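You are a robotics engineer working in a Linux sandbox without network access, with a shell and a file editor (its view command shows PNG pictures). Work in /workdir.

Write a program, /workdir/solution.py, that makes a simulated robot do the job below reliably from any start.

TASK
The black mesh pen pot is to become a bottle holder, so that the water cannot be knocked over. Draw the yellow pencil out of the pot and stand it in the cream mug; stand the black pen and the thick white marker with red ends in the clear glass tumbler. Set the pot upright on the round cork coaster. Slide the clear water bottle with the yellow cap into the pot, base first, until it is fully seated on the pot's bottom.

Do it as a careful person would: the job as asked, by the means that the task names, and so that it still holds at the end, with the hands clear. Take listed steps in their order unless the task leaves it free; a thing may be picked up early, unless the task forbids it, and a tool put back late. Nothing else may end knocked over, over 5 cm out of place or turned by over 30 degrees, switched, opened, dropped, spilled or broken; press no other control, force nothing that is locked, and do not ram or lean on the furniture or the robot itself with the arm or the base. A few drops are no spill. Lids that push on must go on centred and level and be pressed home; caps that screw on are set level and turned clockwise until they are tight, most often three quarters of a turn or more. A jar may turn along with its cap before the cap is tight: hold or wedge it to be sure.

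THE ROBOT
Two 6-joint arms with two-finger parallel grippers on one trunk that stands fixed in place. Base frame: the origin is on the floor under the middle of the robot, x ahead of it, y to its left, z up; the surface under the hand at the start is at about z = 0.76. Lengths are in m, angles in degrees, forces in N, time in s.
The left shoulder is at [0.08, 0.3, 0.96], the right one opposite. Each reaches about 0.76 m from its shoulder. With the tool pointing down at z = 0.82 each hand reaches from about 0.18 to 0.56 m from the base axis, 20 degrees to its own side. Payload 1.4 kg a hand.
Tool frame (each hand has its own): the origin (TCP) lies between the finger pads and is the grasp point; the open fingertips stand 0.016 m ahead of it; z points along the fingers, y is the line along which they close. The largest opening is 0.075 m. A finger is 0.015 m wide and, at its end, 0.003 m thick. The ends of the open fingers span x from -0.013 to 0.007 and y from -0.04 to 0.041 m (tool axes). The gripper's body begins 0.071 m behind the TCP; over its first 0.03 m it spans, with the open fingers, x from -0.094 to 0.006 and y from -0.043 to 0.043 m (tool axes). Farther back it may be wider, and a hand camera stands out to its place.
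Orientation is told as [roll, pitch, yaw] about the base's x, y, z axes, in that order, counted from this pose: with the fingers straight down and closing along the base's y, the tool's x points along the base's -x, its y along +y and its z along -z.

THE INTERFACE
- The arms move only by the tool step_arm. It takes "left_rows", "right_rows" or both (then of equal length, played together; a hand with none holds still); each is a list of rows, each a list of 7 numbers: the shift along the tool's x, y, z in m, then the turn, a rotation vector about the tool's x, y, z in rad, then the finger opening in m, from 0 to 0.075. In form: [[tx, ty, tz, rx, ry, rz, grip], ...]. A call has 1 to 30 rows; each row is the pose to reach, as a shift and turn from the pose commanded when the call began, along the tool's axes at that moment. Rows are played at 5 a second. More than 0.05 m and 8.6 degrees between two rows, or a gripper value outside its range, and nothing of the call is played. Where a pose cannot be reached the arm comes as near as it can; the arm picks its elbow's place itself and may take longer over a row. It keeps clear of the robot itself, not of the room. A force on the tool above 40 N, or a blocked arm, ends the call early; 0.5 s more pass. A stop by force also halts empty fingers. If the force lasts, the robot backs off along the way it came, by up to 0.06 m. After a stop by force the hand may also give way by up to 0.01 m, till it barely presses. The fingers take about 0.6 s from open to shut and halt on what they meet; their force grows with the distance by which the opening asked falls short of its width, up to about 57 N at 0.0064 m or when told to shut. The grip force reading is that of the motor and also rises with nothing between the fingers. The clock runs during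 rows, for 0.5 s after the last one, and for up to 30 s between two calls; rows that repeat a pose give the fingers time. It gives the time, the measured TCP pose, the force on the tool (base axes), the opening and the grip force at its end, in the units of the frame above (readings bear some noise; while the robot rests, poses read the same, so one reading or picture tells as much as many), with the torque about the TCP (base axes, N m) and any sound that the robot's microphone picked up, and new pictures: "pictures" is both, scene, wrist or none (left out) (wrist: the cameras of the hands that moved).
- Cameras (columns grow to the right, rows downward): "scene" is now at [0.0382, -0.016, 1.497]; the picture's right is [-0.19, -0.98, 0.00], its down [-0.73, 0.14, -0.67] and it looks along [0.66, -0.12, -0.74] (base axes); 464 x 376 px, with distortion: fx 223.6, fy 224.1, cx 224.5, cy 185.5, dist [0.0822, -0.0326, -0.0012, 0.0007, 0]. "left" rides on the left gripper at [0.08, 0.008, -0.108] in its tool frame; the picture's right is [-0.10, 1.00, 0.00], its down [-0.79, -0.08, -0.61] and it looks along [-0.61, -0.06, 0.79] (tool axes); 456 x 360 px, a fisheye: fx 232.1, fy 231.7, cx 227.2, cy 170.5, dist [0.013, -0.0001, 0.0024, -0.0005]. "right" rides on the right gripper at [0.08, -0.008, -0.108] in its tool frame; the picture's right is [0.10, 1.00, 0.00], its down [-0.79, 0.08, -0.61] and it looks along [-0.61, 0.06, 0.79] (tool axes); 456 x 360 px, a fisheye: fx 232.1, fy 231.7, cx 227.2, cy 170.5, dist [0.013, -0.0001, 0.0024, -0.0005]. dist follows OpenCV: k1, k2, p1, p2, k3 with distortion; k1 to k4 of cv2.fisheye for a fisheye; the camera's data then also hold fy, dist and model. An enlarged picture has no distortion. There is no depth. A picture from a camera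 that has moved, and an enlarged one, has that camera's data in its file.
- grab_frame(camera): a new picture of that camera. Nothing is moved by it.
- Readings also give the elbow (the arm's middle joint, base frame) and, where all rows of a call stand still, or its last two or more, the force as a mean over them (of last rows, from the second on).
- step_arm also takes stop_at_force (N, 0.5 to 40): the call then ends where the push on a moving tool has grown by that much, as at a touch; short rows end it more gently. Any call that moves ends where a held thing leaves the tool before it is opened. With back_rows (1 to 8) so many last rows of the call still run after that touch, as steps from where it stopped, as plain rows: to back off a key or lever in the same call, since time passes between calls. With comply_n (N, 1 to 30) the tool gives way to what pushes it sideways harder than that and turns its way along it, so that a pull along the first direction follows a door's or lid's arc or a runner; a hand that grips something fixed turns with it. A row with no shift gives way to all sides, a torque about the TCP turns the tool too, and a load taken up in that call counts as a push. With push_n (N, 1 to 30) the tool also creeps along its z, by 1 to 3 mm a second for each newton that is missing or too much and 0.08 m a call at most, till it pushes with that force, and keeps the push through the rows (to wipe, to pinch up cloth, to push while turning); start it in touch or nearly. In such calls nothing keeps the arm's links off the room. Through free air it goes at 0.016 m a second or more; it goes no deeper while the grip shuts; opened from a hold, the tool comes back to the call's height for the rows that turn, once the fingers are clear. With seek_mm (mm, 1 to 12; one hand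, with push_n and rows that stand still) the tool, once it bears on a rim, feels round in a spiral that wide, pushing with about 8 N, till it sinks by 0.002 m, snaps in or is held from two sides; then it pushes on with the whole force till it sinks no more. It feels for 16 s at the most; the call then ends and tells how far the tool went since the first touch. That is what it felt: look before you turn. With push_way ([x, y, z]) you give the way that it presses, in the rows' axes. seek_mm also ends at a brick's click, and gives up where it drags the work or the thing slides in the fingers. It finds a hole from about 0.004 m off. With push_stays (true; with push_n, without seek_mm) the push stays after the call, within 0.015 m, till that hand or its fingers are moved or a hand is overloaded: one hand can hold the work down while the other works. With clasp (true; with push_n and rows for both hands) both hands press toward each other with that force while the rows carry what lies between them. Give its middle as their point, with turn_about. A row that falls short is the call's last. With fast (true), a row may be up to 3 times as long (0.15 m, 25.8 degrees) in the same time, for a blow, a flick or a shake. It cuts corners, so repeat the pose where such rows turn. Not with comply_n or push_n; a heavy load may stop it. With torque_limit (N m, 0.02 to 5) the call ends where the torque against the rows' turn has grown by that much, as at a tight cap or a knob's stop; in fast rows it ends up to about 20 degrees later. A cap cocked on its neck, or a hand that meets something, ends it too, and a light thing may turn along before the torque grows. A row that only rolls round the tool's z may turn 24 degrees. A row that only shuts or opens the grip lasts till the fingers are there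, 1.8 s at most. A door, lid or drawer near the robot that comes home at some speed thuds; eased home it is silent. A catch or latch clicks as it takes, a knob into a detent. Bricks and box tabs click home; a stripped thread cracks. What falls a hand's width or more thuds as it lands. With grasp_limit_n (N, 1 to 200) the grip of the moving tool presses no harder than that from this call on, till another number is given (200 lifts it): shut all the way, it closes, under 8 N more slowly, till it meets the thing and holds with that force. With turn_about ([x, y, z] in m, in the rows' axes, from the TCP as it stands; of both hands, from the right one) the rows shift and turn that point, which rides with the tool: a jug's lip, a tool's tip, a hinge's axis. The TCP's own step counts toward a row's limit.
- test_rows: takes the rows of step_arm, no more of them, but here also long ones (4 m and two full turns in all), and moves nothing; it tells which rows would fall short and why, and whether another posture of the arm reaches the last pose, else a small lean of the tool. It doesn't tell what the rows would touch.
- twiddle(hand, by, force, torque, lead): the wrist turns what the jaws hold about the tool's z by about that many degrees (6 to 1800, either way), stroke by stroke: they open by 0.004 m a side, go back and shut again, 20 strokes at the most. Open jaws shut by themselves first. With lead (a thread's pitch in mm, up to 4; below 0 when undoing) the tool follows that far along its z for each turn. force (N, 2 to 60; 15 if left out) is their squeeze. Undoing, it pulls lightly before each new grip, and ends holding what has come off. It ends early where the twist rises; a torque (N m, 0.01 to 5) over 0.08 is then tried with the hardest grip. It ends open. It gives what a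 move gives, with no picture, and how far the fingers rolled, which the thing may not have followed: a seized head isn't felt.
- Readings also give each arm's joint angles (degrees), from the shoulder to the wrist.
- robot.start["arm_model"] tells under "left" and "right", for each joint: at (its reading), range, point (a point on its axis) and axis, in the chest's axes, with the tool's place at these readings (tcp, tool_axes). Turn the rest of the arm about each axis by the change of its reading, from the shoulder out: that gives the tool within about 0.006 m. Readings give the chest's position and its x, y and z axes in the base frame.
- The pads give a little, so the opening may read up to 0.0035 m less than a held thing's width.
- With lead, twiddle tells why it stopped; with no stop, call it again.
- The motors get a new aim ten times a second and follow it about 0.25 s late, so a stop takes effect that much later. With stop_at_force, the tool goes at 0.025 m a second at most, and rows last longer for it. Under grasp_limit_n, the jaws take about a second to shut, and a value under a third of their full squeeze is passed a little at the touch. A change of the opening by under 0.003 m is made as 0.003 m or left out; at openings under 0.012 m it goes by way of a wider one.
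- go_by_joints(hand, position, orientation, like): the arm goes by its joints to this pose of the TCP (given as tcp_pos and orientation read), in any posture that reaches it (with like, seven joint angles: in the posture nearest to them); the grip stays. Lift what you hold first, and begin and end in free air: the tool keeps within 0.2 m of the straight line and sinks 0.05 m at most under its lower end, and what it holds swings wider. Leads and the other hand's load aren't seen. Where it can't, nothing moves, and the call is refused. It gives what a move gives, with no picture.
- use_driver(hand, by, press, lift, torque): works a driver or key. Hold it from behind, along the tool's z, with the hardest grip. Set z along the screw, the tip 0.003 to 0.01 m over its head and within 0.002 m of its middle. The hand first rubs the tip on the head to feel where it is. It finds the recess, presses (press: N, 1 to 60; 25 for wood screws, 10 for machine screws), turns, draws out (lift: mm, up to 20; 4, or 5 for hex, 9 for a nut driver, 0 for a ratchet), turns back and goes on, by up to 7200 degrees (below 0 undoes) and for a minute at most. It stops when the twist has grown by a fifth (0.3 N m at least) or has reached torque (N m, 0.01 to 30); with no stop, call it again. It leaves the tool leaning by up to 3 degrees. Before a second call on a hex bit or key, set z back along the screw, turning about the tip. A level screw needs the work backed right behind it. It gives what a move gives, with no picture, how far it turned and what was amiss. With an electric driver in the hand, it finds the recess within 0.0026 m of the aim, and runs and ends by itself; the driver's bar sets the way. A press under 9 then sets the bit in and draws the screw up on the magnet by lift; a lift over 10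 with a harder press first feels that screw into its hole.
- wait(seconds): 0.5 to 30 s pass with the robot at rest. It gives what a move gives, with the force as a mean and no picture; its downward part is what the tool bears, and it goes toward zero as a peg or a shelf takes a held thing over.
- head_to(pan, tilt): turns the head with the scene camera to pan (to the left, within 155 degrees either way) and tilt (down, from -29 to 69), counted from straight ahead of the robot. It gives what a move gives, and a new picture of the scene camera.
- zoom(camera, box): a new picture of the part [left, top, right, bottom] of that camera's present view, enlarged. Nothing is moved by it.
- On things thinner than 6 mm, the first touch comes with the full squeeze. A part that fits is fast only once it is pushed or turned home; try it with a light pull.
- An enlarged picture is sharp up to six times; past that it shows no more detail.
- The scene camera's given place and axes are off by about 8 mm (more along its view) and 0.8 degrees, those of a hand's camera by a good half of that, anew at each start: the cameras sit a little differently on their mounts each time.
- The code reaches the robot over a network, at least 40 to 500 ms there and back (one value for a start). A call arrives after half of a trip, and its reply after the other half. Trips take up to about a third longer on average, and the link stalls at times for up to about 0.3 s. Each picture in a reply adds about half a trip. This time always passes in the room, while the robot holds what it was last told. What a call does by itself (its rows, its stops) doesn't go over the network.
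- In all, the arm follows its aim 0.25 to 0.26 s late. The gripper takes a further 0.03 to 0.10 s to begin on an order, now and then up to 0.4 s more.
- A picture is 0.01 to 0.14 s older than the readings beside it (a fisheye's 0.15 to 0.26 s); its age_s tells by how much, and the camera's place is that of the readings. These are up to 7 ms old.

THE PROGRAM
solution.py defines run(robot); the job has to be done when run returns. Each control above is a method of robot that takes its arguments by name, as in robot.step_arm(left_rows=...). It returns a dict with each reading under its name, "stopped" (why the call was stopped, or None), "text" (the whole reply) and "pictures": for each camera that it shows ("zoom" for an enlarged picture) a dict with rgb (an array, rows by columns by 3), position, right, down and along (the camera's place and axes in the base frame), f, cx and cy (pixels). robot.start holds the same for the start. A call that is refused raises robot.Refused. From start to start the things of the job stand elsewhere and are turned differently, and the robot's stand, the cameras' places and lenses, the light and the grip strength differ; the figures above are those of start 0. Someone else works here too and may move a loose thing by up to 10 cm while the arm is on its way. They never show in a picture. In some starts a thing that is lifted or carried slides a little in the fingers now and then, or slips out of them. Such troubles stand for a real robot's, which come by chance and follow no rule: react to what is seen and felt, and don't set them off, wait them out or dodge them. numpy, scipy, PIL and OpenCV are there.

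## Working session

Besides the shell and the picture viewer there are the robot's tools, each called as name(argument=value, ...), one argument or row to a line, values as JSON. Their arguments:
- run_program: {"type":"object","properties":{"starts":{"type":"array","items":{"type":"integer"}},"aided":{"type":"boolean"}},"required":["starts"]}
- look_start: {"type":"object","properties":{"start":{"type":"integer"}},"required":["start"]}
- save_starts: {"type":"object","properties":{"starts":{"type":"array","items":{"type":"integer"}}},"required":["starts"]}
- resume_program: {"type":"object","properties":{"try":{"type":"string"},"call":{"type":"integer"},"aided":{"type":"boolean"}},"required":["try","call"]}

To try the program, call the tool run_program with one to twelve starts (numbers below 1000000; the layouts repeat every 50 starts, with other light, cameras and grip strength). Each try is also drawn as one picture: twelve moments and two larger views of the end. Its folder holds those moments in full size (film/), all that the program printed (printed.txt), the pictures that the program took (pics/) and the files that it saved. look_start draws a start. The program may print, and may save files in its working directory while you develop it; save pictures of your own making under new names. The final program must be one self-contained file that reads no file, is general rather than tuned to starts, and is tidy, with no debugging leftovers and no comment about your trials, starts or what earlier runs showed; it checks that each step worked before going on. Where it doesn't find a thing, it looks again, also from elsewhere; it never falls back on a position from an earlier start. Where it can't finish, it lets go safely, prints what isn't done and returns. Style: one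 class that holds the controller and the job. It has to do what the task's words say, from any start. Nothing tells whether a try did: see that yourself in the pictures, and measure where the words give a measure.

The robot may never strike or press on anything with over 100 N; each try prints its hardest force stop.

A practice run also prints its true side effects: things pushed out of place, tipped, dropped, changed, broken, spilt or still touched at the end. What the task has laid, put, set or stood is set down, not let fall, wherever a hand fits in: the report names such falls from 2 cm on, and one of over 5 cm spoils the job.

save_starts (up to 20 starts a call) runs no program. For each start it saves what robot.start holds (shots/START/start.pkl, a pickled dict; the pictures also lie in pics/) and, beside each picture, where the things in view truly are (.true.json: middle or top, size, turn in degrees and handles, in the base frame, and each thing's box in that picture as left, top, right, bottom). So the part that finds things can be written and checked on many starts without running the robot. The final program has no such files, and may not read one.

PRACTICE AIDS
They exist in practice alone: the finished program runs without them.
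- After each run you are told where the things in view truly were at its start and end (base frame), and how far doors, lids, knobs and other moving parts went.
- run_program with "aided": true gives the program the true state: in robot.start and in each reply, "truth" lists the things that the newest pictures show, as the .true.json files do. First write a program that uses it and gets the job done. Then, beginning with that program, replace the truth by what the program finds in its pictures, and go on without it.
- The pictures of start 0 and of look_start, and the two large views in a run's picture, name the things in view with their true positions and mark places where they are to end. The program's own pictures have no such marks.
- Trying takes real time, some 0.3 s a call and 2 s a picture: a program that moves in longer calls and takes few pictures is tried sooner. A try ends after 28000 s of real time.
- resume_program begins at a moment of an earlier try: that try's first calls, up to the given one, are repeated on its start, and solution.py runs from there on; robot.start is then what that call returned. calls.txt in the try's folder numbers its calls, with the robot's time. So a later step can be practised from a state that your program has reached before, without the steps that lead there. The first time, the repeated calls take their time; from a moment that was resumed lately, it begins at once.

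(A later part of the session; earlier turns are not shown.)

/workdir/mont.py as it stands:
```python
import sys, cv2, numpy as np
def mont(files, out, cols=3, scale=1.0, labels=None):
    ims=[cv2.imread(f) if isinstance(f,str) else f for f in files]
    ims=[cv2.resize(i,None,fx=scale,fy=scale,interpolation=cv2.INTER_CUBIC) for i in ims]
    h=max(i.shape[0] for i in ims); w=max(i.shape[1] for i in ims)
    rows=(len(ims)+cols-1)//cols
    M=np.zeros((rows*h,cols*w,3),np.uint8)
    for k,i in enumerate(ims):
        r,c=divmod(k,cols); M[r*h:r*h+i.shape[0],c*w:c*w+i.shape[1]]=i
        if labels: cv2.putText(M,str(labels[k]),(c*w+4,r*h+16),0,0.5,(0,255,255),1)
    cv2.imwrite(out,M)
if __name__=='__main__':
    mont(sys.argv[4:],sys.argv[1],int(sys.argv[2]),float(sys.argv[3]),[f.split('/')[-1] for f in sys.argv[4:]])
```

```bash
cd /workdir && sed -n 232,400p src/d_job.py
```

```text
    def way_out(self, name):
        """The shift that draws a thing clear of its holder, between its own axis and the vertical."""
        holder = self.holder_of(name)
        way = UP + axes_of(self.things[name])[:, 2] * (holder is not None)
        return self.depth_in(holder) * way / way[2]

    def seats(self, hand, name, holder):
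        """The frames in which a thing may be left in or on a holder (None: the table), and their costs."""
        if holder is None:
            steps = grid((0, 0.05, 0.1), (-0.1, -0.05, 0, 0.05, 0.1), [0])
            feet = (pos(self.arms[hand].origin) + steps) * [1, 1, 0] + TABLE * UP
            lying = upright(feet + 0.02 * UP, heading(180))
            return lying if name in PENS else upright(feet), 300 * norm(steps)
        floor = pos(self.things[holder]) + floor_of(holder) * UP
        if name not in PENS:
            return upright(floor)[None], np.zeros(1)
        lean, way = grid((8, 14, 20), range(0, 360, 45)).T
        depth, slope = length_of(holder) - floor_of(holder), np.tan(np.radians(lean))
        out = KINDS[holder].bore / 1000 - radius_of(name) - 0.003 - depth * slope
        return (upright(floor + out[:, None] * heading(way) + 0.003 * UP, unit(slope[:, None] * heading(way) + UP)),
                (lean - 8) / 3)

    def placings(self, hand, name, holder, grips):
        """Tool poses that set a thing down, the grip that each goes with, and their costs."""
        seats, dislike = self.seats(hand, name, holder)
        tools, seat, grip, cost = self.ways_round(hand, name, seats, grips)
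        rise = self.depth_in(holder) * UP
        cost += dislike[seat] + self.strain(hand, name, shifted(tools, rise))
        tools, grip, cost = tools[cost < 1e5], grip[cost < 1e5], cost[cost < 1e5]
        for index in set(grip):
            mine = np.flatnonzero(grip == index)
            way = np.stack([shifted(tools[mine], share * rise) for share in (0, 0.15, 0.5, 1)], 1)
            load = self.load_of(name, np.linalg.inv(grips[index]))
            down = self.gaps(hand, way, width_of(name), load, (holder, GOALS.get(holder)))
            away = self.gaps(hand, way, self.opening_for(name))
            cost[mine] += self.crowding(np.concatenate([down, away], 1), 0.02)
        return tools, grip, cost

    def plan_pick(self, name, holder):
        """The best hand and grip to take a thing, such that it can also be set down."""
        best = Record(cost=np.inf)
        grips, dislike = grips_for(name)
        failures = [plan for plan in self.failures if plan.name == name]
        for plan in failures:
            dislike[plan.grip] += 10
        for hand in SIDES:
            arm = self.arms[hand]
            arm.origin = self.things.pop(name)
            _, grip, cost = self.placings(hand, name, holder, grips)
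            self.things[name] = arm.origin
            later = np.array([cost[grip == index].min(initial=1e5) for index in range(len(grips))])
            plan = self.plan_grasp(hand, name, grips, dislike + later + 8 * sum(old.hand == hand for old in failures))
            best = plan if plan.cost < best.cost else best
        return best

    def plan_grasp(self, hand, name, grips, extra, like=None, loyalty=0):
        """The best tool pose on a thing, with an extra cost for each grip and for turning away from like."""
        tools, _, grip, cost = self.ways_round(hand, name, self.things[name][None], grips)
        cost += extra[grip] + self.strain(hand, name, shifted(tools, self.way_out(name)))
        shut = self.gaps(hand, tools[:, None], width_of(name))
        shut[..., 1 + list(self.things).index(name)] = 1
        cost += self.crowding(np.concatenate([self.approach_gaps(hand, tools, self.opening_for(name)), shut], 1))
        if like is not None:
            cost += loyalty * np.minimum(norm(step_between(like, tools)[:, 3:]), 1)
        best = cost.argmin()
        return Record(name=name, hand=hand, tool=tools[best], cost=cost[best], grips=grips, extra=extra,
                      grip=grip[best])

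    # ------------------------------------------------------------ looking

    def facing(self, hand, point, place, widest=38):
        """The tool pose at a place from which its camera faces a point, turned by at most widest degrees."""
        sight = unit(point - place + [0.09, -0.06 * SIDES[hand], 0])
        return pose(place, aim(np.clip(azimuth_of(sight), -widest, widest), np.clip(tilt_of(sight) - 76, 26, 60)))

    def watch(self, hand, point, post=POSTS[0]):
        """Takes a hand out of the way, with its camera facing a point."""
        self.travel(hand, self.facing(hand, point, post * [1, SIDES[hand], 1]))

    def learn(self, hand, view, reach):
        """Finds a hand camera's true place by the table's grain, and from that the arm's faults."""
        arm = self.arms[hand]
        effects, reading = self.fault_effects(hand, arm.joints), arm.reading
        view.pose = self.tool(hand) @ arm.mount
        match = register(self.desk, view, reach)
        if match is None:
            return False
        local = arm.faults[:6]
        fade = np.ones(len(self.belief))
        fade[local] = 0 if arm.learnt_at is None else np.exp(-norm(arm.joints - arm.learnt_at) / 0.6)
        belief, doubt = self.belief * fade, self.doubt * np.outer(fade, fade)
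        doubt[local, local] += (1 - 0.95 * fade[local] ** 2) * FAULT_SPREAD[:6] ** 2

        def predict(step):
            state = belief + step
            camera = nudged(reading, state[arm.faults] @ effects) @ arm.mount
            return project(view, on_table(nudged(self.scene.pose, state[:6]), match[0]), camera)
        step, doubt = fit_pixels(predict, match[1], match[2], doubt)
        if step[local] @ (step[local] / FAULT_SPREAD[:6] ** 2) > 60:
            return False
        self.belief, self.doubt, arm.learnt_at = belief + step, doubt, arm.joints
        self.desk.view.pose = nudged(self.scene.pose, self.belief[:6])
        return True

    def scene_mosaic(self):
        (f, _), (cx, cy), (height, width) = self.scene.focal, self.scene.centre, self.scene.rgb.shape[:2]
        half = 0.28 * f * np.array([1, height / width])
        middles = grid((cx - 0.5 * f, cx, cx + 0.5 * f), (cy - 0.24 * f, cy + 0.18 * f))
        return mosaic([self.enlarged('scene', middle, half) for middle in middles])

    def enlarged(self, camera, middle, half):
        box = [int(n) for n in (*(middle - half), *(middle + half))]
        return make_view(self.robot.zoom(camera=camera, box=box)['pictures']['zoom'])

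    def calibrate(self):
        """Shows both hand cameras the table from some poses, and works out where cameras and tools truly are."""
        shots = {hand: [] for hand in SIDES}
        for hand, side in SIDES.items():
            back = shifted(self.tool(hand), [-0.02, 0, 0])
            self.follow(hand, [back, pose([min(pos(back)[0], 0.44), 0.3 * side, 1.02], aim(0, 75))], 0.02)
        for x, y, z, azimuth, dip in CALIBRATION_POSES:
            for hand, side in SIDES.items():
                self.follow(hand, [pose([x, y * side, z], aim(azimuth * side, dip))], 0.035)
                view = make_view(self.robot.grab_frame(camera=hand)['pictures'][hand])
                shots[hand].append((view, self.arms[hand].reading, self.arms[hand].joints))
        reply = self.robot.head_to(pan=0, tilt=52)
        self.scene = make_view(reply['pictures']['scene'])
        self.desk = make_desk(self.scene_mosaic())
        for hand, arm in self.arms.items():
            views = [make_view(self.robot.start['pictures'][hand])] + [shot[0] for shot in shots[hand]]
            arm.mount = fit_mount(views, np.linalg.inv(shots[hand][0][1]) @ views[1].pose)
        for index in np.roll(range(len(CALIBRATION_POSES)), 1):
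            for hand, arm in self.arms.items():
                view, arm.reading, arm.joints = shots[hand][index]
                self.learn(hand, view, 36 if arm.learnt_at is None else 16)
        self.take_readings(reply)
        if any(arm.learnt_at is None for arm in self.arms.values()):
            raise RuntimeError("a hand's camera could not be matched to the table")
        self.doubt[:6], self.doubt[:, :6] = 0, 0
        self.calibrated = True

    def close_up(self, camera, point, radius):
        """An enlarged view of the room round a point, or None if the camera does not face it."""
        if camera == 'scene':
            given, true = self.scene.pose, self.desk.view.pose
            whole = Record(**{**vars(self.scene), 'pose': true})
        else:
            arm = self.arms[camera]
            whole = make_view(self.robot.grab_frame(camera=camera)['pictures'][camera])
            given = whole.pose
            if norm(arm.joints - arm.learnt_at) > 0.01:
                self.learn(camera, whole, 8)
            true = whole.pose = self.tool(camera) @ arm.mount
        size, distance = np.array(whole.rgb.shape[1::-1]), norm(point - pos(true))
        half = np.clip(whole.focal[0] * np.arctan(radius / distance), size[0] / 12, size[1] / 2.6)
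        middle = project(whole, point)
        if np.any(np.abs(middle - size / 2) > size / 2 + half / 2):
            return None
        view = self.enlarged(camera, np.clip(middle, half, size - half - 1), half)
        view.pose = true @ np.linalg.inv(given) @ view.pose
        hide(view, self.parts('left') + self.parts('right'), distance + 0.02)
        return view

    def look(self, point, radius=0.13):
        views = [self.close_up(camera, point, radius) for camera in (*SIDES, 'scene')]
        return [view for view in views if view is not None]

    def look_from_side(self, hand, point):
        """A further view of a point, from as far round it as the hand can get; the hand comes back from there."""
```

```bash
cd /workdir && sed -n 400,545p src/d_job.py
```

```text
        """A further view of a point, from as far round it as the hand can get; the hand comes back from there."""
        for ahead in (0.11, 0.07, 0.03, -0.01, -0.05, -0.09):
            tool = self.facing(hand, point, np.r_[point[:2] + [ahead, 0.25 * SIDES[hand]], 1.02], 55)
            if self.gaps(hand, tool, OPEN).min() > 0.025 and self.solve(hand, tool[None])[2] > 0.012:
                view = self.attempt(lambda: self.travel(hand, tool)) and self.close_up(hand, point, 0.14)
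                self.watch(hand, point)
                return [view] if view else []
        return []

    def holder_of(self, name):
        """What a thing stands in or on, if anything."""
        frame = self.things.get(name)
        if frame is None or tilt_of(axes_of(frame)[:, 2]) > 60:
            return None
        for holder in HOLDERS if name in PENS else {'pot': ['coaster'], 'bottle': ['pot']}.get(name, []):
            if holder in self.things and norm((pos(frame) - pos(self.things[holder]))[:2]) < radius_of(holder):
                return holder
        return None

    def unblocked(self, name, views, frame):
        """The views, less what the plainer upright things hide of a thing that is thought to be at a frame."""
        plainer = STANDING[1:STANDING.index(name)] if name in STANDING else ()
        if name not in self.things and frame is not None and name in STANDING:
            plainer = ('bottle', 'mug')
        blockers = [outline_of(other, self.things[other]) for other in plainer
                    if other in self.things and other != 'coaster']

        def in_front(part, view):
            distance = np.inf if frame is None else norm((pos(frame) - pos(view.pose))[:2])
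            return norm((part[0, :3] - pos(view.pose))[:2]) < distance + 0.09
        return [veiled(view, name, [part for part in blockers if in_front(part, view)]) for view in views]

    def find_standing(self, name, views, spots):
        """The best place for an upright thing among spots on the table, or on what it is to stand on."""
        base = GOALS.get(name)
        rivals = [other for other in STANDING[:STANDING.index(name)]
                  if other in self.things and name not in ('coaster', GOALS.get(other))]

        def place(spots):
            feet, penalty = np.c_[spots, np.full(len(spots), TABLE)], np.zeros(len(spots))
            if base in self.things:
                on_base = norm(spots - pos(self.things[base])[:2]) < radius_of(base)
                feet[on_base, 2] = pos(self.things[base])[2] + floor_of(base)
            for other in rivals:
                apart = norm(spots - pos(self.things[other])[:2])
                penalty += 9 * (apart < radius_of(name) + radius_of(other) - 0.015)
            return pose(feet), penalty
        rough = best_fit(name, views, place, spots, 2)
        return best_fit(name, views, place, square(pos(rough.frame), 0.004, 0.0004), 0)

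    def find_inside(self, name, holder, views):
        """The best place for a pen that stands in a holder."""
        floor = pos(self.things[holder]) + floor_of(holder) * UP
        depth, room = length_of(holder) - floor_of(holder), KINDS[holder].bore / 1000 - radius_of(name)

        def place(guesses):
            foot, rim = guesses[:, :3], np.c_[guesses[:, 3:], np.full(len(guesses), depth)]
            penalty = (100 * np.maximum(norm(foot[:, :2]) - room - 0.004, 0) + 0.05 * (foot[:, 2] / 0.002) ** 2
                       + 100 * np.maximum(norm(rim[:, :2]) - room - 0.003, 0))
            return upright(floor + foot, unit(rim - foot)), penalty
        guesses = np.random.default_rng(0).uniform(-1, 1, (20000, 5)) * [room, room, 0.002, room, room] * 1.05
        return best_fit(name, views, place, guesses[place(guesses)[1] < 0.05], 10)

    def find_held(self, hand, views):
        """Measures how a thing sits in the fingers, where it may have slid or swung."""
        arm, tool = self.arms[hand], self.tool(hand)
        spread = np.array([0.009, 0.0015, 0.009, 0.025, 0.1, 0.025])

        def place(steps):
            return (tool @ pose(steps[:, :3], turn(steps[:, 3:])) @ arm.in_hand,
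                    0.03 * np.log1p((steps / spread) ** 2).sum(1))
        noise = np.random.default_rng(0).standard_normal((9000, 6)) * spread
        fit = best_fit(arm.held, self.unblocked(arm.held, views, tool @ arm.in_hand), place,
                       noise * np.repeat([0.3, 1, 2], 3000)[:, None], 14, 0.9 * KINDS[arm.held].sure)
        if fit.quality >= 0.8:
            arm.in_hand = np.linalg.inv(tool) @ fit.frame
        return fit.quality >= 0.8

    def compare_with_pot(self, hand, views):
        """Corrects the held bottle's place by how far beside the pot each view shows it, whatever that view's error."""
        arm, pot = self.arms[hand], self.things['pot']
        bottle, sides, offsets = self.tool(hand) @ arm.in_hand, [*0.17 * np.eye(3)], [0, 0, 0]
        for view in views:
            side = unit(np.cross(UP, pos(pot) - pos(view.pose)))
            offset = (sideways('bottle', veiled(view, 'bottle', []), bottle, side, np.linspace(-0.036, 0.036, 13))
                      - sideways('pot', veiled(view, 'pot', [outline_of('bottle', bottle)]), pot, side))
            if np.isfinite(offset):
                sides, offsets = sides + [side], offsets + [offset]
        shift = np.linalg.lstsq(sides, offsets, rcond=None)[0]
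        arm.in_hand = np.linalg.inv(self.tool(hand)) @ shifted(bottle, shift)

    def update_standing(self, name, views, spots):
        """Finds an upright thing again; less evidence will do where it was last seen. Tells if it was found."""
        before = self.things.get(name)
        views = self.unblocked(name, views, before)
        fit = self.find_standing(name, views, spots)
        if before is not None and norm(pos(fit.frame) - pos(before)) > 0.01:
            stay = self.find_standing(name, views, square(pos(before), 0.006, 0.002))
            near = norm(pos(fit.frame) - pos(before)) < 0.03
            if fit.quality < max(1, stay.quality + (0 if near else 0.4)):
                fit = stay
        found = fit.quality >= (0.55 if before is not None and norm(pos(fit.frame) - pos(before)) < 0.012 else 1)
        if found:
            for other in PENS:
                if self.holder_of(other) == name:
                    self.things[other] = shifted(self.things[other], pos(fit.frame) - pos(before))
            self.things[name] = fit.frame
        return found

    def update_pen(self, name, views, holders):
        """Finds a pen again in one of some holders. Tells if it was found."""
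        views, before = self.unblocked(name, views, None), self.holder_of(name)
        best = 1
        for holder in holders:
            fit = self.find_inside(name, holder, views)
            if fit.quality + 0.35 * (holder == before) > best:
                best, self.things[name] = fit.quality + 0.35 * (holder == before), fit.frame
        return best > 1

    def find_anywhere(self, name, views):
        if name in PENS:
            return self.update_pen(name, views, [holder for holder in ('pot', GOALS[name]) if holder in self.things])
        return self.update_standing(name, views, grid(np.arange(0.28, 0.92, 0.0025), np.arange(-0.5, 0.55, 0.0025)))

    def take_stock(self):
        """With the hands out of the way, finds all things afresh; for those it misses it looks from elsewhere."""
        middle = np.array([0.55, 0.05, 0.82])
        for hand in SIDES:
            self.watch(hand, middle)
        views = [self.scene_mosaic()]
        views[0].pose = self.desk.view.pose
        hide(views[0], self.parts('left') + self.parts('right'), 1.0)
        missing = [name for name in STANDING if not self.find_anywhere(name, views) and name != 'stand'] + [*PENS]
        for index, post in enumerate(POSTS):
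            for hand in SIDES:
                if index:
                    self.watch(hand, middle, post + self.chance.uniform(-1, 1, 3) * [0.03, 0.03, 0.01])
                views += filter(None, [self.close_up(hand, middle + [0, 0.07, 0.03], 0.24)])
            missing = [name for name in missing if not self.find_anywhere(name, views)]
            if 'coaster' in missing and self.holder_of('pot'):
                missing.remove('coaster')
            if not missing:
                break
        for name in missing:
            self.things.pop(name, None)
        for name in ('coaster', 'pot', 'bottle'):
```

```bash
cd /workdir && cat src/c_find.py
```

```text
# ---------------------------------------------------------------- finding things

def tones(view):
    """How strongly each pixel shows each tone that the things are told by."""
    if view.tones is None:
        def channels(sigma):
            tone = log_colour(blur(view.rgb.astype(np.float32), sigma))
            return tone.mean(2), tone[..., 0] - tone[..., 1], tone[..., 1] - tone[..., 2]
        light, warm, yellow = channels(0.5)
        soft_light, soft_warm, soft_yellow = channels(1.2)
        black = -2 * soft_light - 5 * (np.abs(soft_warm) + np.abs(soft_yellow))
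        view.tones = dict(dark=-light / 0.45, light=light / 0.3, cool=-warm / 0.15, pale=(light - 2 * warm) / 0.6,
                          cork=(soft_yellow - soft_warm + 0.25 * soft_light) / 0.2,
                          yellow=(yellow - np.abs(warm - 0.1) + 0.3 * light) / 0.6,
                          red=(warm - 0.5 * np.abs(yellow)) / 0.45,
                          white=(light - np.abs(warm) - np.abs(yellow)) / 0.6,
                          pink=(warm - yellow + 0.6 * light) / 0.4,
                          black=np.maximum(black, np.percentile(black, 30)))
    return view.tones


def probes(tone, heights, angles, inside, outside, also=None, rise=0, weight=1.0):
    """Spots on a round thing that show more of a tone than one or two spots beside them.

    In mm and degrees, in a frame at the thing's foot with z along its axis and x towards the camera.
    """
    height, angle = grid(np.atleast_1d(heights), np.atleast_1d(angles)).T
    spots = [radius * heading(angle) + (height + lift)[:, None] * UP
             for radius, lift in ((inside, 0), (outside, rise), (outside if also is None else also, rise))]
    return Record(tone=tone, spots=np.stack(spots, 1).astype(np.float32) / 1000, weight=weight / len(height))


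def evidence(looks, view, feet, axes):
    """For each guess of a thing's foot and axis: how well the view bears it out, and how much of it is in view."""
    if len(feet) > 4000:
        parts = [evidence(looks, view, feet[i:i + 4000], axes[i:i + 4000]) for i in range(0, len(feet), 4000)]
        return np.concatenate(parts, 1)
    side = unit(np.cross(axes, pos(view.pose) - feet))
    frames = pose(feet, np.stack([np.cross(side, axes), side, axes], -1))
    in_camera = (np.linalg.inv(view.pose) @ frames).astype(np.float32)
    result = np.zeros((2, len(feet)))
    for look in looks:
        pixels = through_lens(view, carry(in_camera, look.spots.reshape(-1, 3)))
        value = sample(view.tones[look.tone], pixels).reshape(len(feet), -1, 3)
        contrast = np.maximum(np.tanh(value[..., 0] - np.maximum(value[..., 1], value[..., 2])), -0.4)
        result += look.weight * np.array([np.nansum(contrast, 1), np.isfinite(contrast).sum(1)])
    return result / sum(look.weight * len(look.spots) for look in looks)


def support(name, views, frames):
    """Evidence and share in view, summed over views."""
    return sum(evidence(KINDS[name].looks, view, pos(frames), axes_of(frames)[..., 2]) for view in views)


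def best_fit(name, views, place, guesses, rounds, unseen=0.0):
    """The best borne-out frame of a thing, and its quality.

    place turns guesses into frames and a penalty for each; unseen is the evidence credited to hidden parts.
    """
    def score(some):
        frames, penalty = place(some)
        found, seen = support(name, views, frames)
        return found - unseen * seen - penalty
    frames = place(best_of(score, guesses, rounds, 60 * guesses.shape[1])[0][None])[0]
    return Record(frame=frames[0], quality=quality(name, views, frames[0]))


def quality(name, views, frame):
    """How well a thing is seen at a place, as a multiple of what makes it sure. A pen takes two views."""
    each = sorted(found / max(seen, 0.6) for found, seen in (support(name, [view], frame[None])[:, 0] for view in views))
    return np.mean(each[-2 if name in PENS else -1:]) / KINDS[name].sure


def sideways(name, view, frame, side, slants=(0,)):
    """How far to a side a view shows a thing's foot from where it is thought to be; NaN if that is unclear."""
    shift, slant = grid(np.arange(-0.008, 0.0081, 0.0004), slants).T
    guesses = upright(pos(frame) + np.outer(shift, side), unit(axes_of(frame)[:, 2] + np.outer(slant, side)))
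    found, seen = support(name, [view], guesses)
    share = found / np.maximum(seen, 0.3)
    odds = np.exp(share / 0.04 - 0.5 * (slant / 0.03) ** 2)
    return odds @ shift / odds.sum() if seen.mean() > 0.25 and share.max() > 0.7 * KINDS[name].sure else np.nan


def veiled(view, name, parts):
    """A copy of a view for finding one thing, in which other things count as hiding what they cover."""
    copy = Record(**vars(view))
    hide(copy, parts, np.inf)
    copy.tones = {look.tone: np.where(copy.hidden, np.nan, tones(view)[look.tone]) for look in KINDS[name].looks}
    return copy


def hide(view, parts, distance):
    """Marks the pixels that convex sets of spheres cover, as far as these are nearer than distance."""
    mask = np.zeros(view.rgb.shape[:2], np.uint8) if view.hidden is None else view.hidden.astype(np.uint8)
    for part in parts:
        local = (part[:, :3] - pos(view.pose)) @ axes_of(view.pose)
        near = (norm(local) < distance) & (local[:, 2] > part[:, 3] + 0.005) & (norm(local) > 0.05)
        if near.any():
            outline = local[near, None] + (part[near, 3, None, None] + 0.001) * heading(np.arange(0, 360, 30))
            pixels = np.clip(through_lens(view, outline), -9000, 9000).reshape(-1, 2).astype(np.int32)
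            cv2.fillConvexPoly(mask, cv2.convexHull(pixels), 1)
    view.hidden = mask > 0


ROUND, NEAR, FAR, FLANKS = range(0, 360, 15), range(-75, 76, 15), range(105, 256, 15), (90, 270)

# What is known of each thing, in mm. tubes: its walls (from, to, radius, half the thickness); looks: see
# probes; sure: the evidence that counts as found; floor and bore: its inside; width: the opening on it.
KINDS = {
    'stand': Record(
        tubes=[(0, 15, 0, 65), (0, 300, 45, 12), (235, 305, 0, 70)], sure=0.45,
        looks=[probes('black', 10, ROUND, 60, 68), probes('black', 10, ROUND, 40, 75)]),
    'coaster': Record(
        tubes=[(0, 6, 0, 50)], sure=0.5, floor=6,
        looks=[probes('cork', 5, ROUND, 47.5, 52.5, weight=2), probes('cork', 5, ROUND, 44, 58)]),
    'mug': Record(
        tubes=[(0, 95, 37, 2), (15, 85, 58, 20)], sure=0.45, floor=10, bore=34,
        looks=[probes('pale', 94.5, FAR, 37, 40), probes('light', 94.5, NEAR, 36.5, 33),
               probes('pale', range(15, 91, 15), FLANKS, 37, 41), probes('pale', 2, NEAR, 35, 41, weight=0.5)]),
    'pot': Record(
        tubes=[(0, 98, 38, 2)], sure=0.47, floor=3, bore=36, width=8, weight=1.3,
        looks=[probes('dark', 96, range(75, 286, 10), 38, 43, 33, weight=2), probes('dark', 2, NEAR, 38, 42),
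               probes('dark', 2, NEAR, 25, 48), probes('dark', range(10, 86, 15), FLANKS, 36, 42),
               probes('dark', 95.5, ROUND, 39, 39, rise=7), probes('black', range(10, 86, 15), FLANKS, 32, 46),
               probes('black', 2, range(-90, 91, 15), 28, 46, weight=2)]),
    'bottle': Record(
        tubes=[(0, 135, 0, 32), (135, 165, 0, 27), (165, 216, 0, 18)], sure=0.45, width=31, weight=4.5,
        looks=[probes('yellow', range(197, 213, 5), FLANKS, 14, 18), probes('yellow', 215, FAR, 14, 18, weight=0.7),
               probes('yellow', 198, NEAR, 16, 16, rise=-7, weight=0.5),
               probes('cool', range(62, 103, 10), FLANKS, 30, 34.5),
               probes('pale', range(62, 103, 10), FLANKS, 30, 34.5, weight=0.5),
               probes('cool', range(10, 56, 9), FLANKS, 29.5, 34, weight=0.6),
               probes('pale', range(10, 56, 9), FLANKS, 29.5, 34, weight=0.6),
               probes('cool', 64, NEAR, 32, 32, rise=-7, weight=0.5)]),
    'tumbler': Record(
        tubes=[(0, 92, 38, 2)], sure=0.13, floor=15, bore=35,
        looks=[probes('dark', 91, range(0, 360, 10), 38.5, 41, 36)]),
    'pencil': Record(
        tubes=[(0, 172, 0, 4)], sure=0.25, width=8, weight=0.0,
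        looks=[probes('yellow', range(18, 146, 9), FLANKS, 2, 6, -6, weight=4),
               probes('yellow', 16, 0, 2, 2, rise=-7, weight=0.6),
               probes('yellow', 145, 0, 2, 2, rise=7, weight=0.5), probes('pink', 167, FLANKS, 1.5, 6, weight=0.4),
               probes('pink', 169, 0, 0, 0, rise=9, weight=0.4)]),
    'marker': Record(
        tubes=[(0, 135, 0, 9.5)], sure=0.4, width=18, weight=0.0,
        looks=[probes('white', range(55, 124, 8), FLANKS, 6, 11, weight=2.5),
               probes('red', (10, 22, 34), FLANKS, 6.5, 12, -12), probes('red', 132, FLANKS, 6, 11, -11, weight=0.7),
               probes('red', 135, 180, 6, 11, weight=0.5), probes('red', 132, 0, 8, 8, rise=-9, weight=0.5),
               probes('red', 39, 0, 9, 9, rise=12, weight=0.3)]),
    'pen': Record(
        tubes=[(0, 142, 0, 5.5)], sure=0.35, width=11, weight=0.0,
        looks=[probes('black', range(20, 95, 6), FLANKS, 2.5, 7.5, -7.5, weight=2.5),
               probes('black', range(98, 132, 4), FLANKS, 2.5, 7.5, -7.5, weight=2.5),
               probes('black', 129, FLANKS, 3, 3, rise=8, weight=0.3),
               probes('black', (19, 23), FLANKS, 2, 2, rise=-10, weight=0.5)]),
}
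STANDING = ('stand', 'bottle', 'mug', 'pot', 'coaster', 'tumbler')
PENS = ('pencil', 'marker', 'pen')
HOLDERS = ('pot', 'mug', 'tumbler')
# The job's steps in their order: what is to go where.
STEPS = [{'pencil': 'mug'}, {'pen': 'tumbler', 'marker': 'tumbler'}, {'pot': 'coaster'}, {'bottle': 'pot'}]
GOALS = {name: holder for step in STEPS for name, holder in step.items()}


def length_of(name):
    return max(tube[1] for tube in KINDS[name].tubes) / 1000


def radius_of(name):
    return sum(KINDS[name].tubes[0][2:]) / 1000


def floor_of(name):
    return KINDS[name].floor / 1000


def width_of(name):
    return KINDS[name].width / 1000


def outline_of(name, frame):
    """Small spheres round both ends of a thing."""
    ring = radius_of(name) * heading(np.arange(0, 360, 30))
    return np.c_[carry(frame, np.vstack([ring, ring + length_of(name) * UP])), np.zeros(24)]


def grips_for(name):
    """Ways to hold a thing: the tool's pose in the thing's frame, and how little each is liked."""
    if name == 'pot':
        side, dip = grid((-1, 1), (25, 35, 45, 55, 65)).T
        slope, depth = np.radians(dip), np.interp(dip, (25, 55), (0.019, 0.032))
        corner = np.c_[(depth / np.tan(slope) - 0.012 * np.sin(slope)) / 2, 0.037 * side, length_of(name) - depth]
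        return pose(corner - aim(0, dip) @ [0.007, 0, 0.016], aim(0, dip)), ((dip - 50) / 20) ** 2
    if name == 'bottle':
        dip = np.arange(0, 41, 10)
        return pose(np.outer(0.199 + 0.005 * (dip / 40) ** 2, UP), aim(0, dip)), ((dip - 20) / 12) ** 2
    dip, kind = grid((12, 22, 32, 42, 52, 62, 75), range(3)).T
    short, higher = np.array([(0.003, 0), (0.007, 0), (0.009, 0.008)])[kind].T
    height = length_of(name) - {'pencil': 0.028, 'pen': 0.021, 'marker': 0.016}[name] + higher
    return (pose(np.outer(height, UP) - np.outer(short, heading(0)), aim(0, dip)),
            ((dip - 40) / 20) ** 2 + 200 * short + 1000 * higher)
```

```bash
cd /workdir && cat src/z_dev.py; cat dev/show.py; S=640 C=2 python3 dev/show.py 030_start57 75 76 77 78
```

```text
# ---- development logging
import pickle, time, traceback
np.set_printoptions(precision=1, suppress=True, linewidth=220)
RESUME = None
DEV = open('dev.txt', 'w')
def dprint(*a): print(*a, file=DEV, flush=True)
TRUE_NAMES = {'pen pot': 'pot', 'marker pen': 'marker', 'water bottle': 'bottle'}
_print = print
def print(*a, **k):
    _print(*a, **k)
    if 'file' not in k: _print('PRINT', *a, file=DEV, flush=True)
def mmdeg(s): return np.r_[s[:3] * 1000, np.degrees(s[3:])]
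class Spy:
    def __init__(s, r): s.r = r; s.start = r.start; s.Refused = r.Refused; s.n = 0; s.busy = (); s.truth = {}; s.t = 0; s.note(r.start); s.calls = []
    def note(s, rep):
        s.t = rep.get('t', s.t)
        for a in rep.get('truth') or []:
            n = TRUE_NAMES.get(a['name'], a['name'])
            if n == 'lid': s.truth['lid'] = a
            if n in KINDS and 'size' in a and (n != 'pen' or abs(a['size'][0] - 0.142) < 0.0015 and a['size'][1] > 0.0105 and ('pen' in s.truth or a['centre'][2] > 0.8)) and not (n == 'pen' and a['centre'][0] > 0.7 and a['centre'][1] > 0.3):
                if n in s.truth and n not in s.busy and norm(np.subtract(a['centre'], s.truth[n]['centre'])) > 0.006:
                    dprint('   TRUE move', n, np.subtract(a['centre'], s.truth[n]['centre']) * 1000, 'tilt', a['tilt'], 'call', s.n)
                s.truth[n] = a
    def __getattr__(s, k):
        def f(**kw):
            rep = getattr(s.r, k)(**kw); s.n += 1; s.note(rep)
            s.calls.append((k, kw, {a: b for a, b in rep.items() if a not in ('pictures', 'truth')}))
            if k == 'step_arm' and ('short' in rep['text'] or rep['stopped'] or 'sound' in rep['text'].lower() or 'heard' in rep['text'].lower()): dprint('   TEXT', s.n, ' '.join(l for l in rep['text'].split('\n') if not l.startswith(('left_', 'right_', 'chest', 'head')))[:400])
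            return rep
        return f
def run(robot):
    spy = Spy(robot); log = []; t0 = time.time()
    if RESUME:
        L = pickle.load(open('/workdir/runs/%s/log.pkl' % RESUME[0], 'rb')); spy.start = {**L['start'], **robot.start}
    job = BottleHolderJob(spy)
    if RESUME:
        job.belief, job.doubt, job.desk, job.calibrated = L['belief'], L['doubt'], make_desk(L['desk']), True
        job.scene = make_view(robot.grab_frame(camera='scene')['pictures']['scene'])
        job.things = dict([e for e in L['log'] if e.call <= RESUME[1]][-1].things)
        for h, a in job.arms.items():
            m = [m for m in L['moves'] if m[0] == h and m[6] <= RESUME[1]][-1]
            a.mount, a.command, a.learnt_at, a.opening = L['mounts'][h], m[1], a.joints + 0.02, L['calls'][m[6] - 1][1][h + '_rows'][-1][6]
    def wrap(name, after):
        g = getattr(job, name)
        def f(*a, **k):
            r = g(*a, **k); after(r, *a); return r
        setattr(job, name, f)
    def say(*a): dprint('[%d %.0f/%.0fs]' % (spy.n, spy.t, time.time() - t0), *a)
    def desc(F): return '%s tilt %.0f' % ((pos(F) - TABLE * UP) * 1000, tilt_of(axes_of(F)[:, 2]))
    def tdesc(T): return '%s az %.0f dip %.0f' % (pos(T) * 1000, azimuth_of(axes_of(T)[:, 2]), tilt_of(axes_of(T)[:, 2]) - 90)
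    def keep(tag, name, views, extra=None):
        log.append(Record(tag=tag, name=name, call=spy.n, things=dict(job.things), truth=dict(spy.truth), extra=extra, views=[id(v.rgb) for v in views]))
        for v in views: store.setdefault(id(v.rgb), Record(**{**vars(getattr(v, 'base', v)), 'tones': None}))
    store = {}; last = {}
    g_learn = job.learn
    def learn(h, v, reach):
        a = job.tool(h); ok = g_learn(h, v, reach); say('  learn', h, ok, mmdeg(step_between(a, job.tool(h)))); return ok
    job.learn = learn
    wrap('find_standing', lambda r, n, V, s: (say('  stand', n, desc(r.frame), 'q %.2f' % r.quality, len(V), len(s)), keep('standing', n, V, (r.frame, r.quality))))
    wrap('find_inside', lambda r, n, h, V: (say('  inside', n, h, desc(r.frame), 'q %.2f' % r.quality, len(V)), keep('inside', n, V, ((r.frame, r.quality), h))))
    wrap('update_standing', lambda r, n, *a: r or say('  MISS', n))
    wrap('update_pen', lambda r, n, *a: r or say('  MISS', n))
    wrap('has_risen', lambda r, h: r and say('RISEN', h))
    wrap('lower', lambda r, h, g: say('  lower' if r else 'STALL', mmdeg(step_between(g, job.tool(h))), 'lead', mmdeg(job.arms[h].lead)))
    wrap('let_go', lambda r, h: say('SET DOWN'))
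    g_held = job.find_held
    def held(h, V):
        arm = job.arms[h]; a = arm.in_hand; r = g_held(h, V); say('  held', arm.held, 'q %.2f' % quality(arm.held, [veiled(v, arm.held, []) for v in V], job.tool(h) @ arm.in_hand), 'change', mmdeg(step_between(a, arm.in_hand)), desc(job.tool(h) @ arm.in_hand)); keep('held', arm.held, V, (job.tool(h), a, arm.in_hand)); return r
    job.find_held = held
    wrap('plan_grasp', lambda r, *a: say(' plan', r.name, r.hand, 'cost %.1f' % r.cost, tdesc(r.tool)))
    wrap('plan_place', lambda r, *a: say(' plan place', a, tdesc(r)))
    wrap('settle', lambda r, h, goal, *a: say('  settle', mmdeg(step_between(goal, job.tool(h))), 'lead', mmdeg(job.arms[h].lead)))
    def fingers(r, h, o, *a):
        say(' fingers', h, o, 'gap', job.arms[h].gap)
    wrap('set_fingers', fingers)
    g_pick = job.pick
    def pick(plan): spy.busy = (plan.name,); say('PICK', plan.name, plan.hand); g_pick(plan); say('LIFTED gap', job.arms[plan.hand].gap)
    job.pick = pick
    def truth(n):
        a = spy.truth.get(n); return '' if a is None else 'true %s z %s' % (np.array(a['centre']) * 1000 - [0, 0, 760], a.get('foot_top_z'))
    g_fit = job.find_held
    def held2(h, V): r = g_fit(h, V); n = job.arms[h].held; say('     centre', (job.tool(h) @ job.arms[h].in_hand @ [0, 0, length_of(n) / 2, 1])[:3] * 1000 - [0, 0, 760], truth(n)); return r
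    job.find_held = held2
    g_unb = job.unblocked
    def unb(n, V, F):
        W = g_unb(n, V, F)
        for v, w in zip(V, W): w.base = v
        return W
    job.unblocked = unb
    def stock(r): spy.busy = (); say('STOCK', job.undone())
    wrap('take_stock', stock)
    g_play = job.play; moves = []
    def play(h, c, **k):
        arm = job.arms[h]
        try: g_play(h, c, **k)
        finally: moves.append((h, c[-1], arm.reading, arm.joints, arm.held, arm.gap, spy.n, job.tool(h), dict(spy.truth)))
    job.play = play
    if 'inject' in globals(): inject(job, say)
    try: job.run()
    except Exception: dprint(traceback.format_exc()); print('EXC', traceback.format_exc().strip().split('\n')[-1])
    say('END')
    for v in store.values(): v.tones = None
    pickle.dump(dict(log=log, views=store, moves=moves, calls=spy.calls, start={k: v for k, v in robot.start.items() if k != 'pictures'}, desk=job.desk and job.desk.view, belief=job.belief, doubt=job.doubt, mounts={h: getattr(a, 'mount', None) for h, a in job.arms.items()}), open('log.pkl', 'wb'))
import sys,pickle; sys.path[:0]=['dev','.']
from core import *
from mont import mont
np.set_printoptions(precision=2,suppress=True,linewidth=200)
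def load(run): return pickle.load(open(f'runs/{run}/log.pkl','rb'))
def draw(v,things,size=380):
    im=np.ascontiguousarray(v.rgb[...,::-1]).copy()
    if v.hidden is not None: im[v.hidden]=im[v.hidden]*0.7+np.array([70,0,0])
    k=size/im.shape[0]; im=cv2.resize(im,None,fx=k,fy=k,interpolation=cv2.INTER_AREA)
    for n,F in things.items():
        if n in PENS: P=np.array([[0,0,0],[0,0,length_of(n)]])
        else: P=np.vstack([(t[2]+t[3])/1000*heading(np.arange(0,360,20))+t[1]/1000*UP for t in KINDS[n].tubes[::2]]+[radius_of(n)*heading(np.arange(0,360,20))]*(n=='bottle'))
        for u in (project(v,carry(F,P))+.5)*k-.5:
            if np.abs(u).max()<3000: cv2.circle(im,(int(u[0]*8),int(u[1]*8)),20 if n in PENS else 9,(255,255,0),-1,cv2.LINE_AA,3)
    return im
if __name__=='__main__':
    L=load(sys.argv[1]); ims=[]; lab=[]
    for c in map(int,sys.argv[2:]):
        E=[e for e in L['log'] if e.call==c]; e=E[-1]; T=dict(e.things)
        for x in E:
            if x.tag=='held': T[x.name]=x.extra[0]@x.extra[2]
        if e.tag!='held': T[e.name]=e.extra[0] if e.tag=='standing' else e.extra[0][0]
        for i in e.views: ims.append(draw(L['views'][i],T,int(__import__('os').environ.get('S',380)))); lab.append(c)
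    mont(ims,'view/a.png',int(__import__('os').environ.get('C',3)),1,lab)Traceback (most recent call last):
  File "/workdir/dev/show.py", line 19, in <module>
    E=[e for e in L['log'] if e.call==c]; e=E[-1]; T=dict(e.things)
                                            ~^^^^
IndexError: list index out of range
```

```bash
cd /workdir && S=520 C=3 python3 dev/show.py 030_start57 62 78; cat src/b_cam.py
```

```text
# ---------------------------------------------------------------- cameras

def make_view(picture):
    axes = np.transpose([picture['right'], picture['down'], picture['along']])
    return Record(rgb=picture['rgb'], model=picture.get('model'), dist=picture.get('dist'),
                  pose=pose(picture['position'], Rotation.from_matrix(axes).as_matrix()),
                  focal=np.array([picture['f'], picture.get('fy', picture['f'])]),
                  centre=np.array([picture['cx'], picture['cy']]), hidden=None, tones=None)


def fisheye_gain(view, angle):
    return np.polyval([*view.dist[::-1], 1], angle * angle)


def through_lens(view, points):
    """Pixels of points given in the camera's own axes (fisheye or enlarged picture)."""
    flat, depth = points[..., :2], points[..., 2:]
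    if view.model == 'fisheye':
        radius = np.maximum(np.hypot(flat[..., :1], flat[..., 1:]), 1e-9)
        angle = np.arctan2(radius, depth)
        return flat * (angle * fisheye_gain(view, angle) / radius) * view.focal + view.centre
    return flat / np.maximum(depth, 1e-6) * view.focal + view.centre


def sight_lines(view, pixels):
    """Directions of pixels in the camera's own axes."""
    flat = (pixels - view.centre) / view.focal
    if view.model == 'fisheye':
        radius = np.maximum(norm(flat), 1e-9)[..., None]
        angle = radius / fisheye_gain(view, radius / fisheye_gain(view, radius))
        return np.concatenate([flat * np.sin(angle) / radius, np.cos(angle)], -1)
    return unit(np.concatenate([flat, np.ones_like(flat[..., :1])], -1))


def project(view, points, camera=None):
    camera = view.pose if camera is None else camera
    return through_lens(view, (points - pos(camera)) @ axes_of(camera))


def on_table(camera, lines):
    """Where sight lines, in the camera's own axes, meet the table."""
    lines = lines @ axes_of(camera).T
    return pos(camera) + lines * (TABLE - pos(camera)[2]) / np.minimum(lines[..., 2:], -1e-6)


def pixel_grid(view, fineness=1):
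    height, width = view.rgb.shape[:2]
    return (np.stack(np.meshgrid(np.arange(width * fineness), np.arange(height * fineness)), -1)
            - (fineness - 1) / 2) / fineness


def sample(image, pixels, outside=np.nan):
    """The image's values at any array of pixel positions."""
    flat = pixels.reshape(-1, 2).astype(np.float32)
    padded = np.pad(flat, ((0, -len(flat) % 512), (0, 0))).reshape(-1, 512, 2)
    values = cv2.remap(image, padded, None, cv2.INTER_LINEAR, borderValue=(outside,) * 4)
    return values.reshape(-1, *image.shape[2:])[:len(flat)].reshape(pixels.shape[:-1] + image.shape[2:])


def blur(image, sigma):
    return cv2.GaussianBlur(image, (0, 0), sigma)


def shrink(mask, size):
    return cv2.erode(mask.astype(np.uint8), np.ones((size, size), np.uint8)) > 0


def log_colour(rgb):
    return np.log(rgb.astype(np.float32) + 6)


def mosaic(views, focal=760.0):
    """One picture out of several enlarged ones of the same camera."""
    low = np.min([-v.centre / v.focal for v in views], 0)
    high = np.max([(v.rgb.shape[1::-1] - v.centre - 1) / v.focal for v in views], 0)
    size = tuple(int(n) for n in (high - low) * focal)
    total, weight = np.zeros((*size[::-1], 3), np.float32), np.zeros(size[::-1], np.float32)
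    for v in views:
        scale = focal / v.focal
        warp = np.c_[np.diag(scale), -low * focal - scale * v.centre]
        inset = [np.minimum(np.arange(n), np.arange(n)[::-1]) for n in v.rgb.shape[:2]]
        share = cv2.warpAffine(np.minimum(np.minimum.outer(*inset), 16).astype(np.float32) ** 2, warp, size)
        total += share[..., None] * cv2.warpAffine(v.rgb.astype(np.float32), warp, size, flags=cv2.INTER_CUBIC,
                                                   borderMode=cv2.BORDER_REPLICATE)
        weight += share
    rgb = np.clip(total / np.maximum(weight, 1e-6)[..., None], 0, 255).astype(np.uint8)
    return Record(**{**vars(views[0]), 'rgb': rgb, 'focal': np.full(2, focal), 'centre': -low * focal,
                     'hidden': weight <= 0})


def fit_mount(views, nominal):
    """The hand camera's place in the tool frame, from the outline of the open fingers."""
    def dense(corners, count):
        return np.concatenate([np.linspace(a, b, count, endpoint=False) for a, b in zip(corners, corners[1:])])
    side = np.vstack([dense(FINGER_BACK, 8), dense(FINGER_SLANT, 10), dense(FINGER_TIP, 4)]) + [0, OPEN / 2, 0]
    outline = np.vstack([side, side * [1, -1, 1]])
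    edges = 0
    for v in views:
        smooth = blur(v.rgb.astype(np.float32), 0.8)
        slope = cv2.Sobel(smooth, cv2.CV_32F, 1, 0) ** 2 + cv2.Sobel(smooth, cv2.CV_32F, 0, 1) ** 2
        edges = edges + np.log(np.sqrt(slope.sum(2)) + 8) / len(views)
    spread = np.array([0.003] * 3 + [0.006] * 3)

    def score(steps, image):
        pixels = through_lens(views[0], carry(np.linalg.inv(nudged(nominal, steps)), outline))
        return sample(image, pixels, 0).mean(1) - 0.003 * ((steps / spread) ** 2).sum(1)
    noise = np.random.default_rng(0).standard_normal((3000, 6)) * spread
    soft = blur(edges, 2.0)
    rough, _ = best_of(lambda steps: score(steps, soft), 1.5 * noise, 6)
    step, _ = best_of(lambda steps: score(steps, edges), rough + 0.3 * noise, 16)
    return nudged(nominal, step)


# ---------------------------------------------------------------- finding a camera's place by the wood's grain

def wood_mask(rgb, likely):
    """The pixels with the colour that prevails among the brownish ones of a likely part."""
    tone = log_colour(blur(rgb, 1.0))
    warm, yellow, light = tone[..., 0] - tone[..., 1], tone[..., 1] - tone[..., 2], tone[..., 1]
    likely = likely & (warm + yellow > 0.2)
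    if likely.sum() < 50:
        return np.zeros(light.shape, bool)
    usual = np.median(warm[likely])
    mask = ((np.abs(warm - usual) < 0.6 * usual) & (light > np.median(light[likely]) - 0.9) & (rgb.max(2) < 253)
            & (np.abs(yellow - np.median(yellow[likely]) - 0.8 * (warm - usual)) < 0.14))
    return shrink(cv2.morphologyEx(mask.astype(np.uint8), cv2.MORPH_CLOSE, np.ones((2, 2), np.uint8)), 3)


def grain(light, mask, fine, coarse):
    """The fine pattern within a mask, at even contrast."""
    mask = mask.astype(np.float32)

    def mean(image, sigma):
        return blur(image * mask, sigma) / (blur(mask, sigma) + 1e-3)
    detail = (mean(light, fine) - mean(light, coarse)) * mask
    return detail / np.sqrt(mean(detail * detail, 8) + 1e-4)


def make_desk(view):
    """The table top as the scene camera sees it."""
    x, y, _ = np.moveaxis(on_table(view.pose, sight_lines(view, pixel_grid(view))), -1, 0)
    wood = wood_mask(view.rgb, (x > 0.45) & (x < 0.8) & (np.abs(y) < 0.4)) & (x > 0.3) & (x < 1.25)
    return Record(view=view, image=np.dstack([log_colour(view.rgb).mean(2), wood]).astype(np.float32), lines={})


def render_desk(desk, view):
    """The table top as this view should show it, and where that is known."""
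    key = (*view.focal, *view.centre)
    if key not in desk.lines:
        desk.lines[key] = sight_lines(view, pixel_grid(view, 3)).astype(np.float32)
    scene, axes = desk.view, axes_of(view.pose)
    lens = np.vstack([np.c_[np.diag(scene.focal), scene.centre], UP])
    plane = np.outer(pos(view.pose) - pos(scene.pose), axes[2]) + (TABLE - pos(view.pose)[2]) * axes
    mapped = cv2.transform(desk.lines[key], np.vstack([lens @ axes_of(scene.pose).T @ plane, axes[2]]))
    valid = (mapped[..., 3:] < -0.12) & (mapped[..., 2:3] < 0)
    pixels = np.where(valid, mapped[..., :2] / np.minimum(mapped[..., 2:3], -1e-9), -9).astype(np.float32)
    image = cv2.resize(cv2.remap(desk.image, pixels, None, cv2.INTER_LINEAR), view.rgb.shape[1::-1],
                       interpolation=cv2.INTER_AREA)
    return image[..., 0], image[..., 1] > 0.95


def slopes(function, size):
    """A function's value at zero and its derivatives there."""
    value = function(np.zeros(size))
    return value, np.stack([(function(step) - value) / 1e-5 for step in 1e-5 * np.eye(size)], -1)


def match_patches(desk, view, light, wood, reach):
    """Shifts the view's pose so that patches of grain match; gives how many agree."""
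    expected, known = render_desk(desk, view)
    model, half = grain(expected, known, 1.0, 6), 14
    seen = np.pad(grain(light, wood, 1.0, 6), reach)
    spots, fits = [], []
    for y, x in grid(*(np.arange(half, n - half, 12) for n in model.shape)):
        patch = np.s_[y - half:y + half + 1, x - half:x + half + 1]
        if known[patch].mean() > 0.6 and wood[patch].mean() > 0.2:
            window = seen[y - half:y + half + 1 + 2 * reach, x - half:x + half + 1 + 2 * reach]
            fits.append(cv2.matchTemplate(window, model[patch], cv2.TM_CCORR) / (model[patch] ** 2).sum())
            spots.append((x, y))
    if len(spots) < 8:
        return 0
    fits, count = np.maximum(fits, 0.01), len(spots)
    points = on_table(view.pose, sight_lines(view, np.array(spots, float)))
    _, effect = slopes(lambda step: project(view, points, nudged(view.pose, step)), 6)
    shifts = np.transpose(np.unravel_index(fits.reshape(count, -1).argmax(1), fits.shape[1:]))[:, ::-1] - reach
    odds, prior = fits.max((1, 2)).astype(float) ** 4, np.diag([0.01] * 3 + [0.06] * 3) ** 2
    triples = np.random.default_rng(0).choice(count, (1500, 3), p=odds / odds.sum())
    rows = effect[triples].reshape(-1, 6, 6)
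    steps = np.linalg.solve(rows.transpose(0, 2, 1) @ rows + np.linalg.inv(prior),
                            rows.transpose(0, 2, 1) @ shifts[triples].reshape(-1, 6, 1))[..., 0]
    ends = np.rint(np.einsum('nij,hj->hni', effect, steps)).astype(int)
    index = np.clip(ends, -reach, reach) + reach
    support = fits[np.arange(count), index[..., 1], index[..., 0]] ** 2 * (np.abs(ends) <= reach).all(-1)
    step = steps[support.sum(1).argmax()]
    for tolerance in (4, 3, 2):
        agree = norm(effect @ step - shifts) < tolerance
        rows = effect[agree].reshape(-1, 6)
        step = np.linalg.solve(rows.T @ rows + np.linalg.inv(prior), rows.T @ shifts[agree].ravel())
    view.pose = nudged(view.pose, step)
    return agree.sum()


def match_cells(desk, view, light, wood, size=16):
    """Points of the table, the pixels that show them and the weights of these, cell by cell."""
    expected, known = render_desk(desk, view)
    model, seen = grain(expected, known & wood, 1.1, 4), grain(light, known & wood, 0.9, 4)
    mask = shrink(known & wood, 3)
    rows, columns = np.array(mask.shape) // size

    def sums(image):
        cells = (image * mask)[:rows * size, :columns * size].reshape(rows, size, columns, size)
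        return cells.sum((1, 3)).ravel()
    area = sums(1.0)
    good = (area > 80) & (sums(model * seen) > 0.6 * np.sqrt(sums(model ** 2) * sums(seen ** 2)))
    slope = np.gradient((model + seen) / 2)[::-1]
    stiffness = np.array([[sums(a * b)[good] for b in slope] for a in slope]).transpose(2, 0, 1) + 0.5 * np.eye(2)
    pull = np.transpose([sums(a * (model - seen))[good] for a in slope])
    middles = np.transpose([sums(a)[good] / area[good] for a in np.moveaxis(pixel_grid(view), -1, 0)])
    variance = 12 * np.maximum(sums((model - seen) ** 2)[good] / area[good], 0.15)
    spread = np.linalg.inv(stiffness) * variance[:, None, None] + 0.01 * np.eye(2)
    return (on_table(view.pose, sight_lines(view, middles)),
            middles + np.linalg.solve(stiffness, pull[..., None])[..., 0],
            np.linalg.cholesky(np.linalg.inv(spread)).transpose(0, 2, 1))


def fit_pixels(predict, pixels, weights, spread):
    """The robust least-squares step that makes predicted pixels fit, and its new covariance."""
    step = np.zeros(len(spread))
    for _ in range(4):
        value, effect = slopes(lambda more: predict(step + more), len(step))
        error, effect = (weights @ (pixels - value)[..., None])[..., 0], weights @ effect
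        trust = 1 / (1 + (error ** 2).sum(1) / max(6, 3 * np.median((error ** 2).sum(1))))
        information = np.einsum('n,nij,nik->jk', trust, effect, effect)
        after = np.linalg.solve(np.eye(len(step)) + spread @ information, spread)
        step = after @ (np.einsum('n,nij,ni->j', trust, effect, error) + information @ step)
    return step, (after + after.T) / 2


def register(desk, view, reach):
    """Corrects the view's pose. Gives the scene camera's sight lines with their pixels here, or None."""
    light, wood = log_colour(view.rgb).mean(2), wood_mask(view.rgb, render_desk(desk, view)[1])
    if view.hidden is not None:
        wood &= ~view.hidden
    for span in sorted({reach, 8}, reverse=True):
        if match_patches(desk, view, light, wood, span) < 6:
            return None
    for _ in range(3):
        points, pixels, weights = match_cells(desk, view, light, wood)
        if len(points) < 10:
            return None
        step, _ = fit_pixels(lambda s: project(view, points, nudged(view.pose, s)), pixels, weights,
                             np.diag([0.01] * 3 + [0.06] * 3) ** 2)
        view.pose = nudged(view.pose, step)
    return (points - pos(desk.view.pose)) @ axes_of(desk.view.pose), pixels, weights
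```

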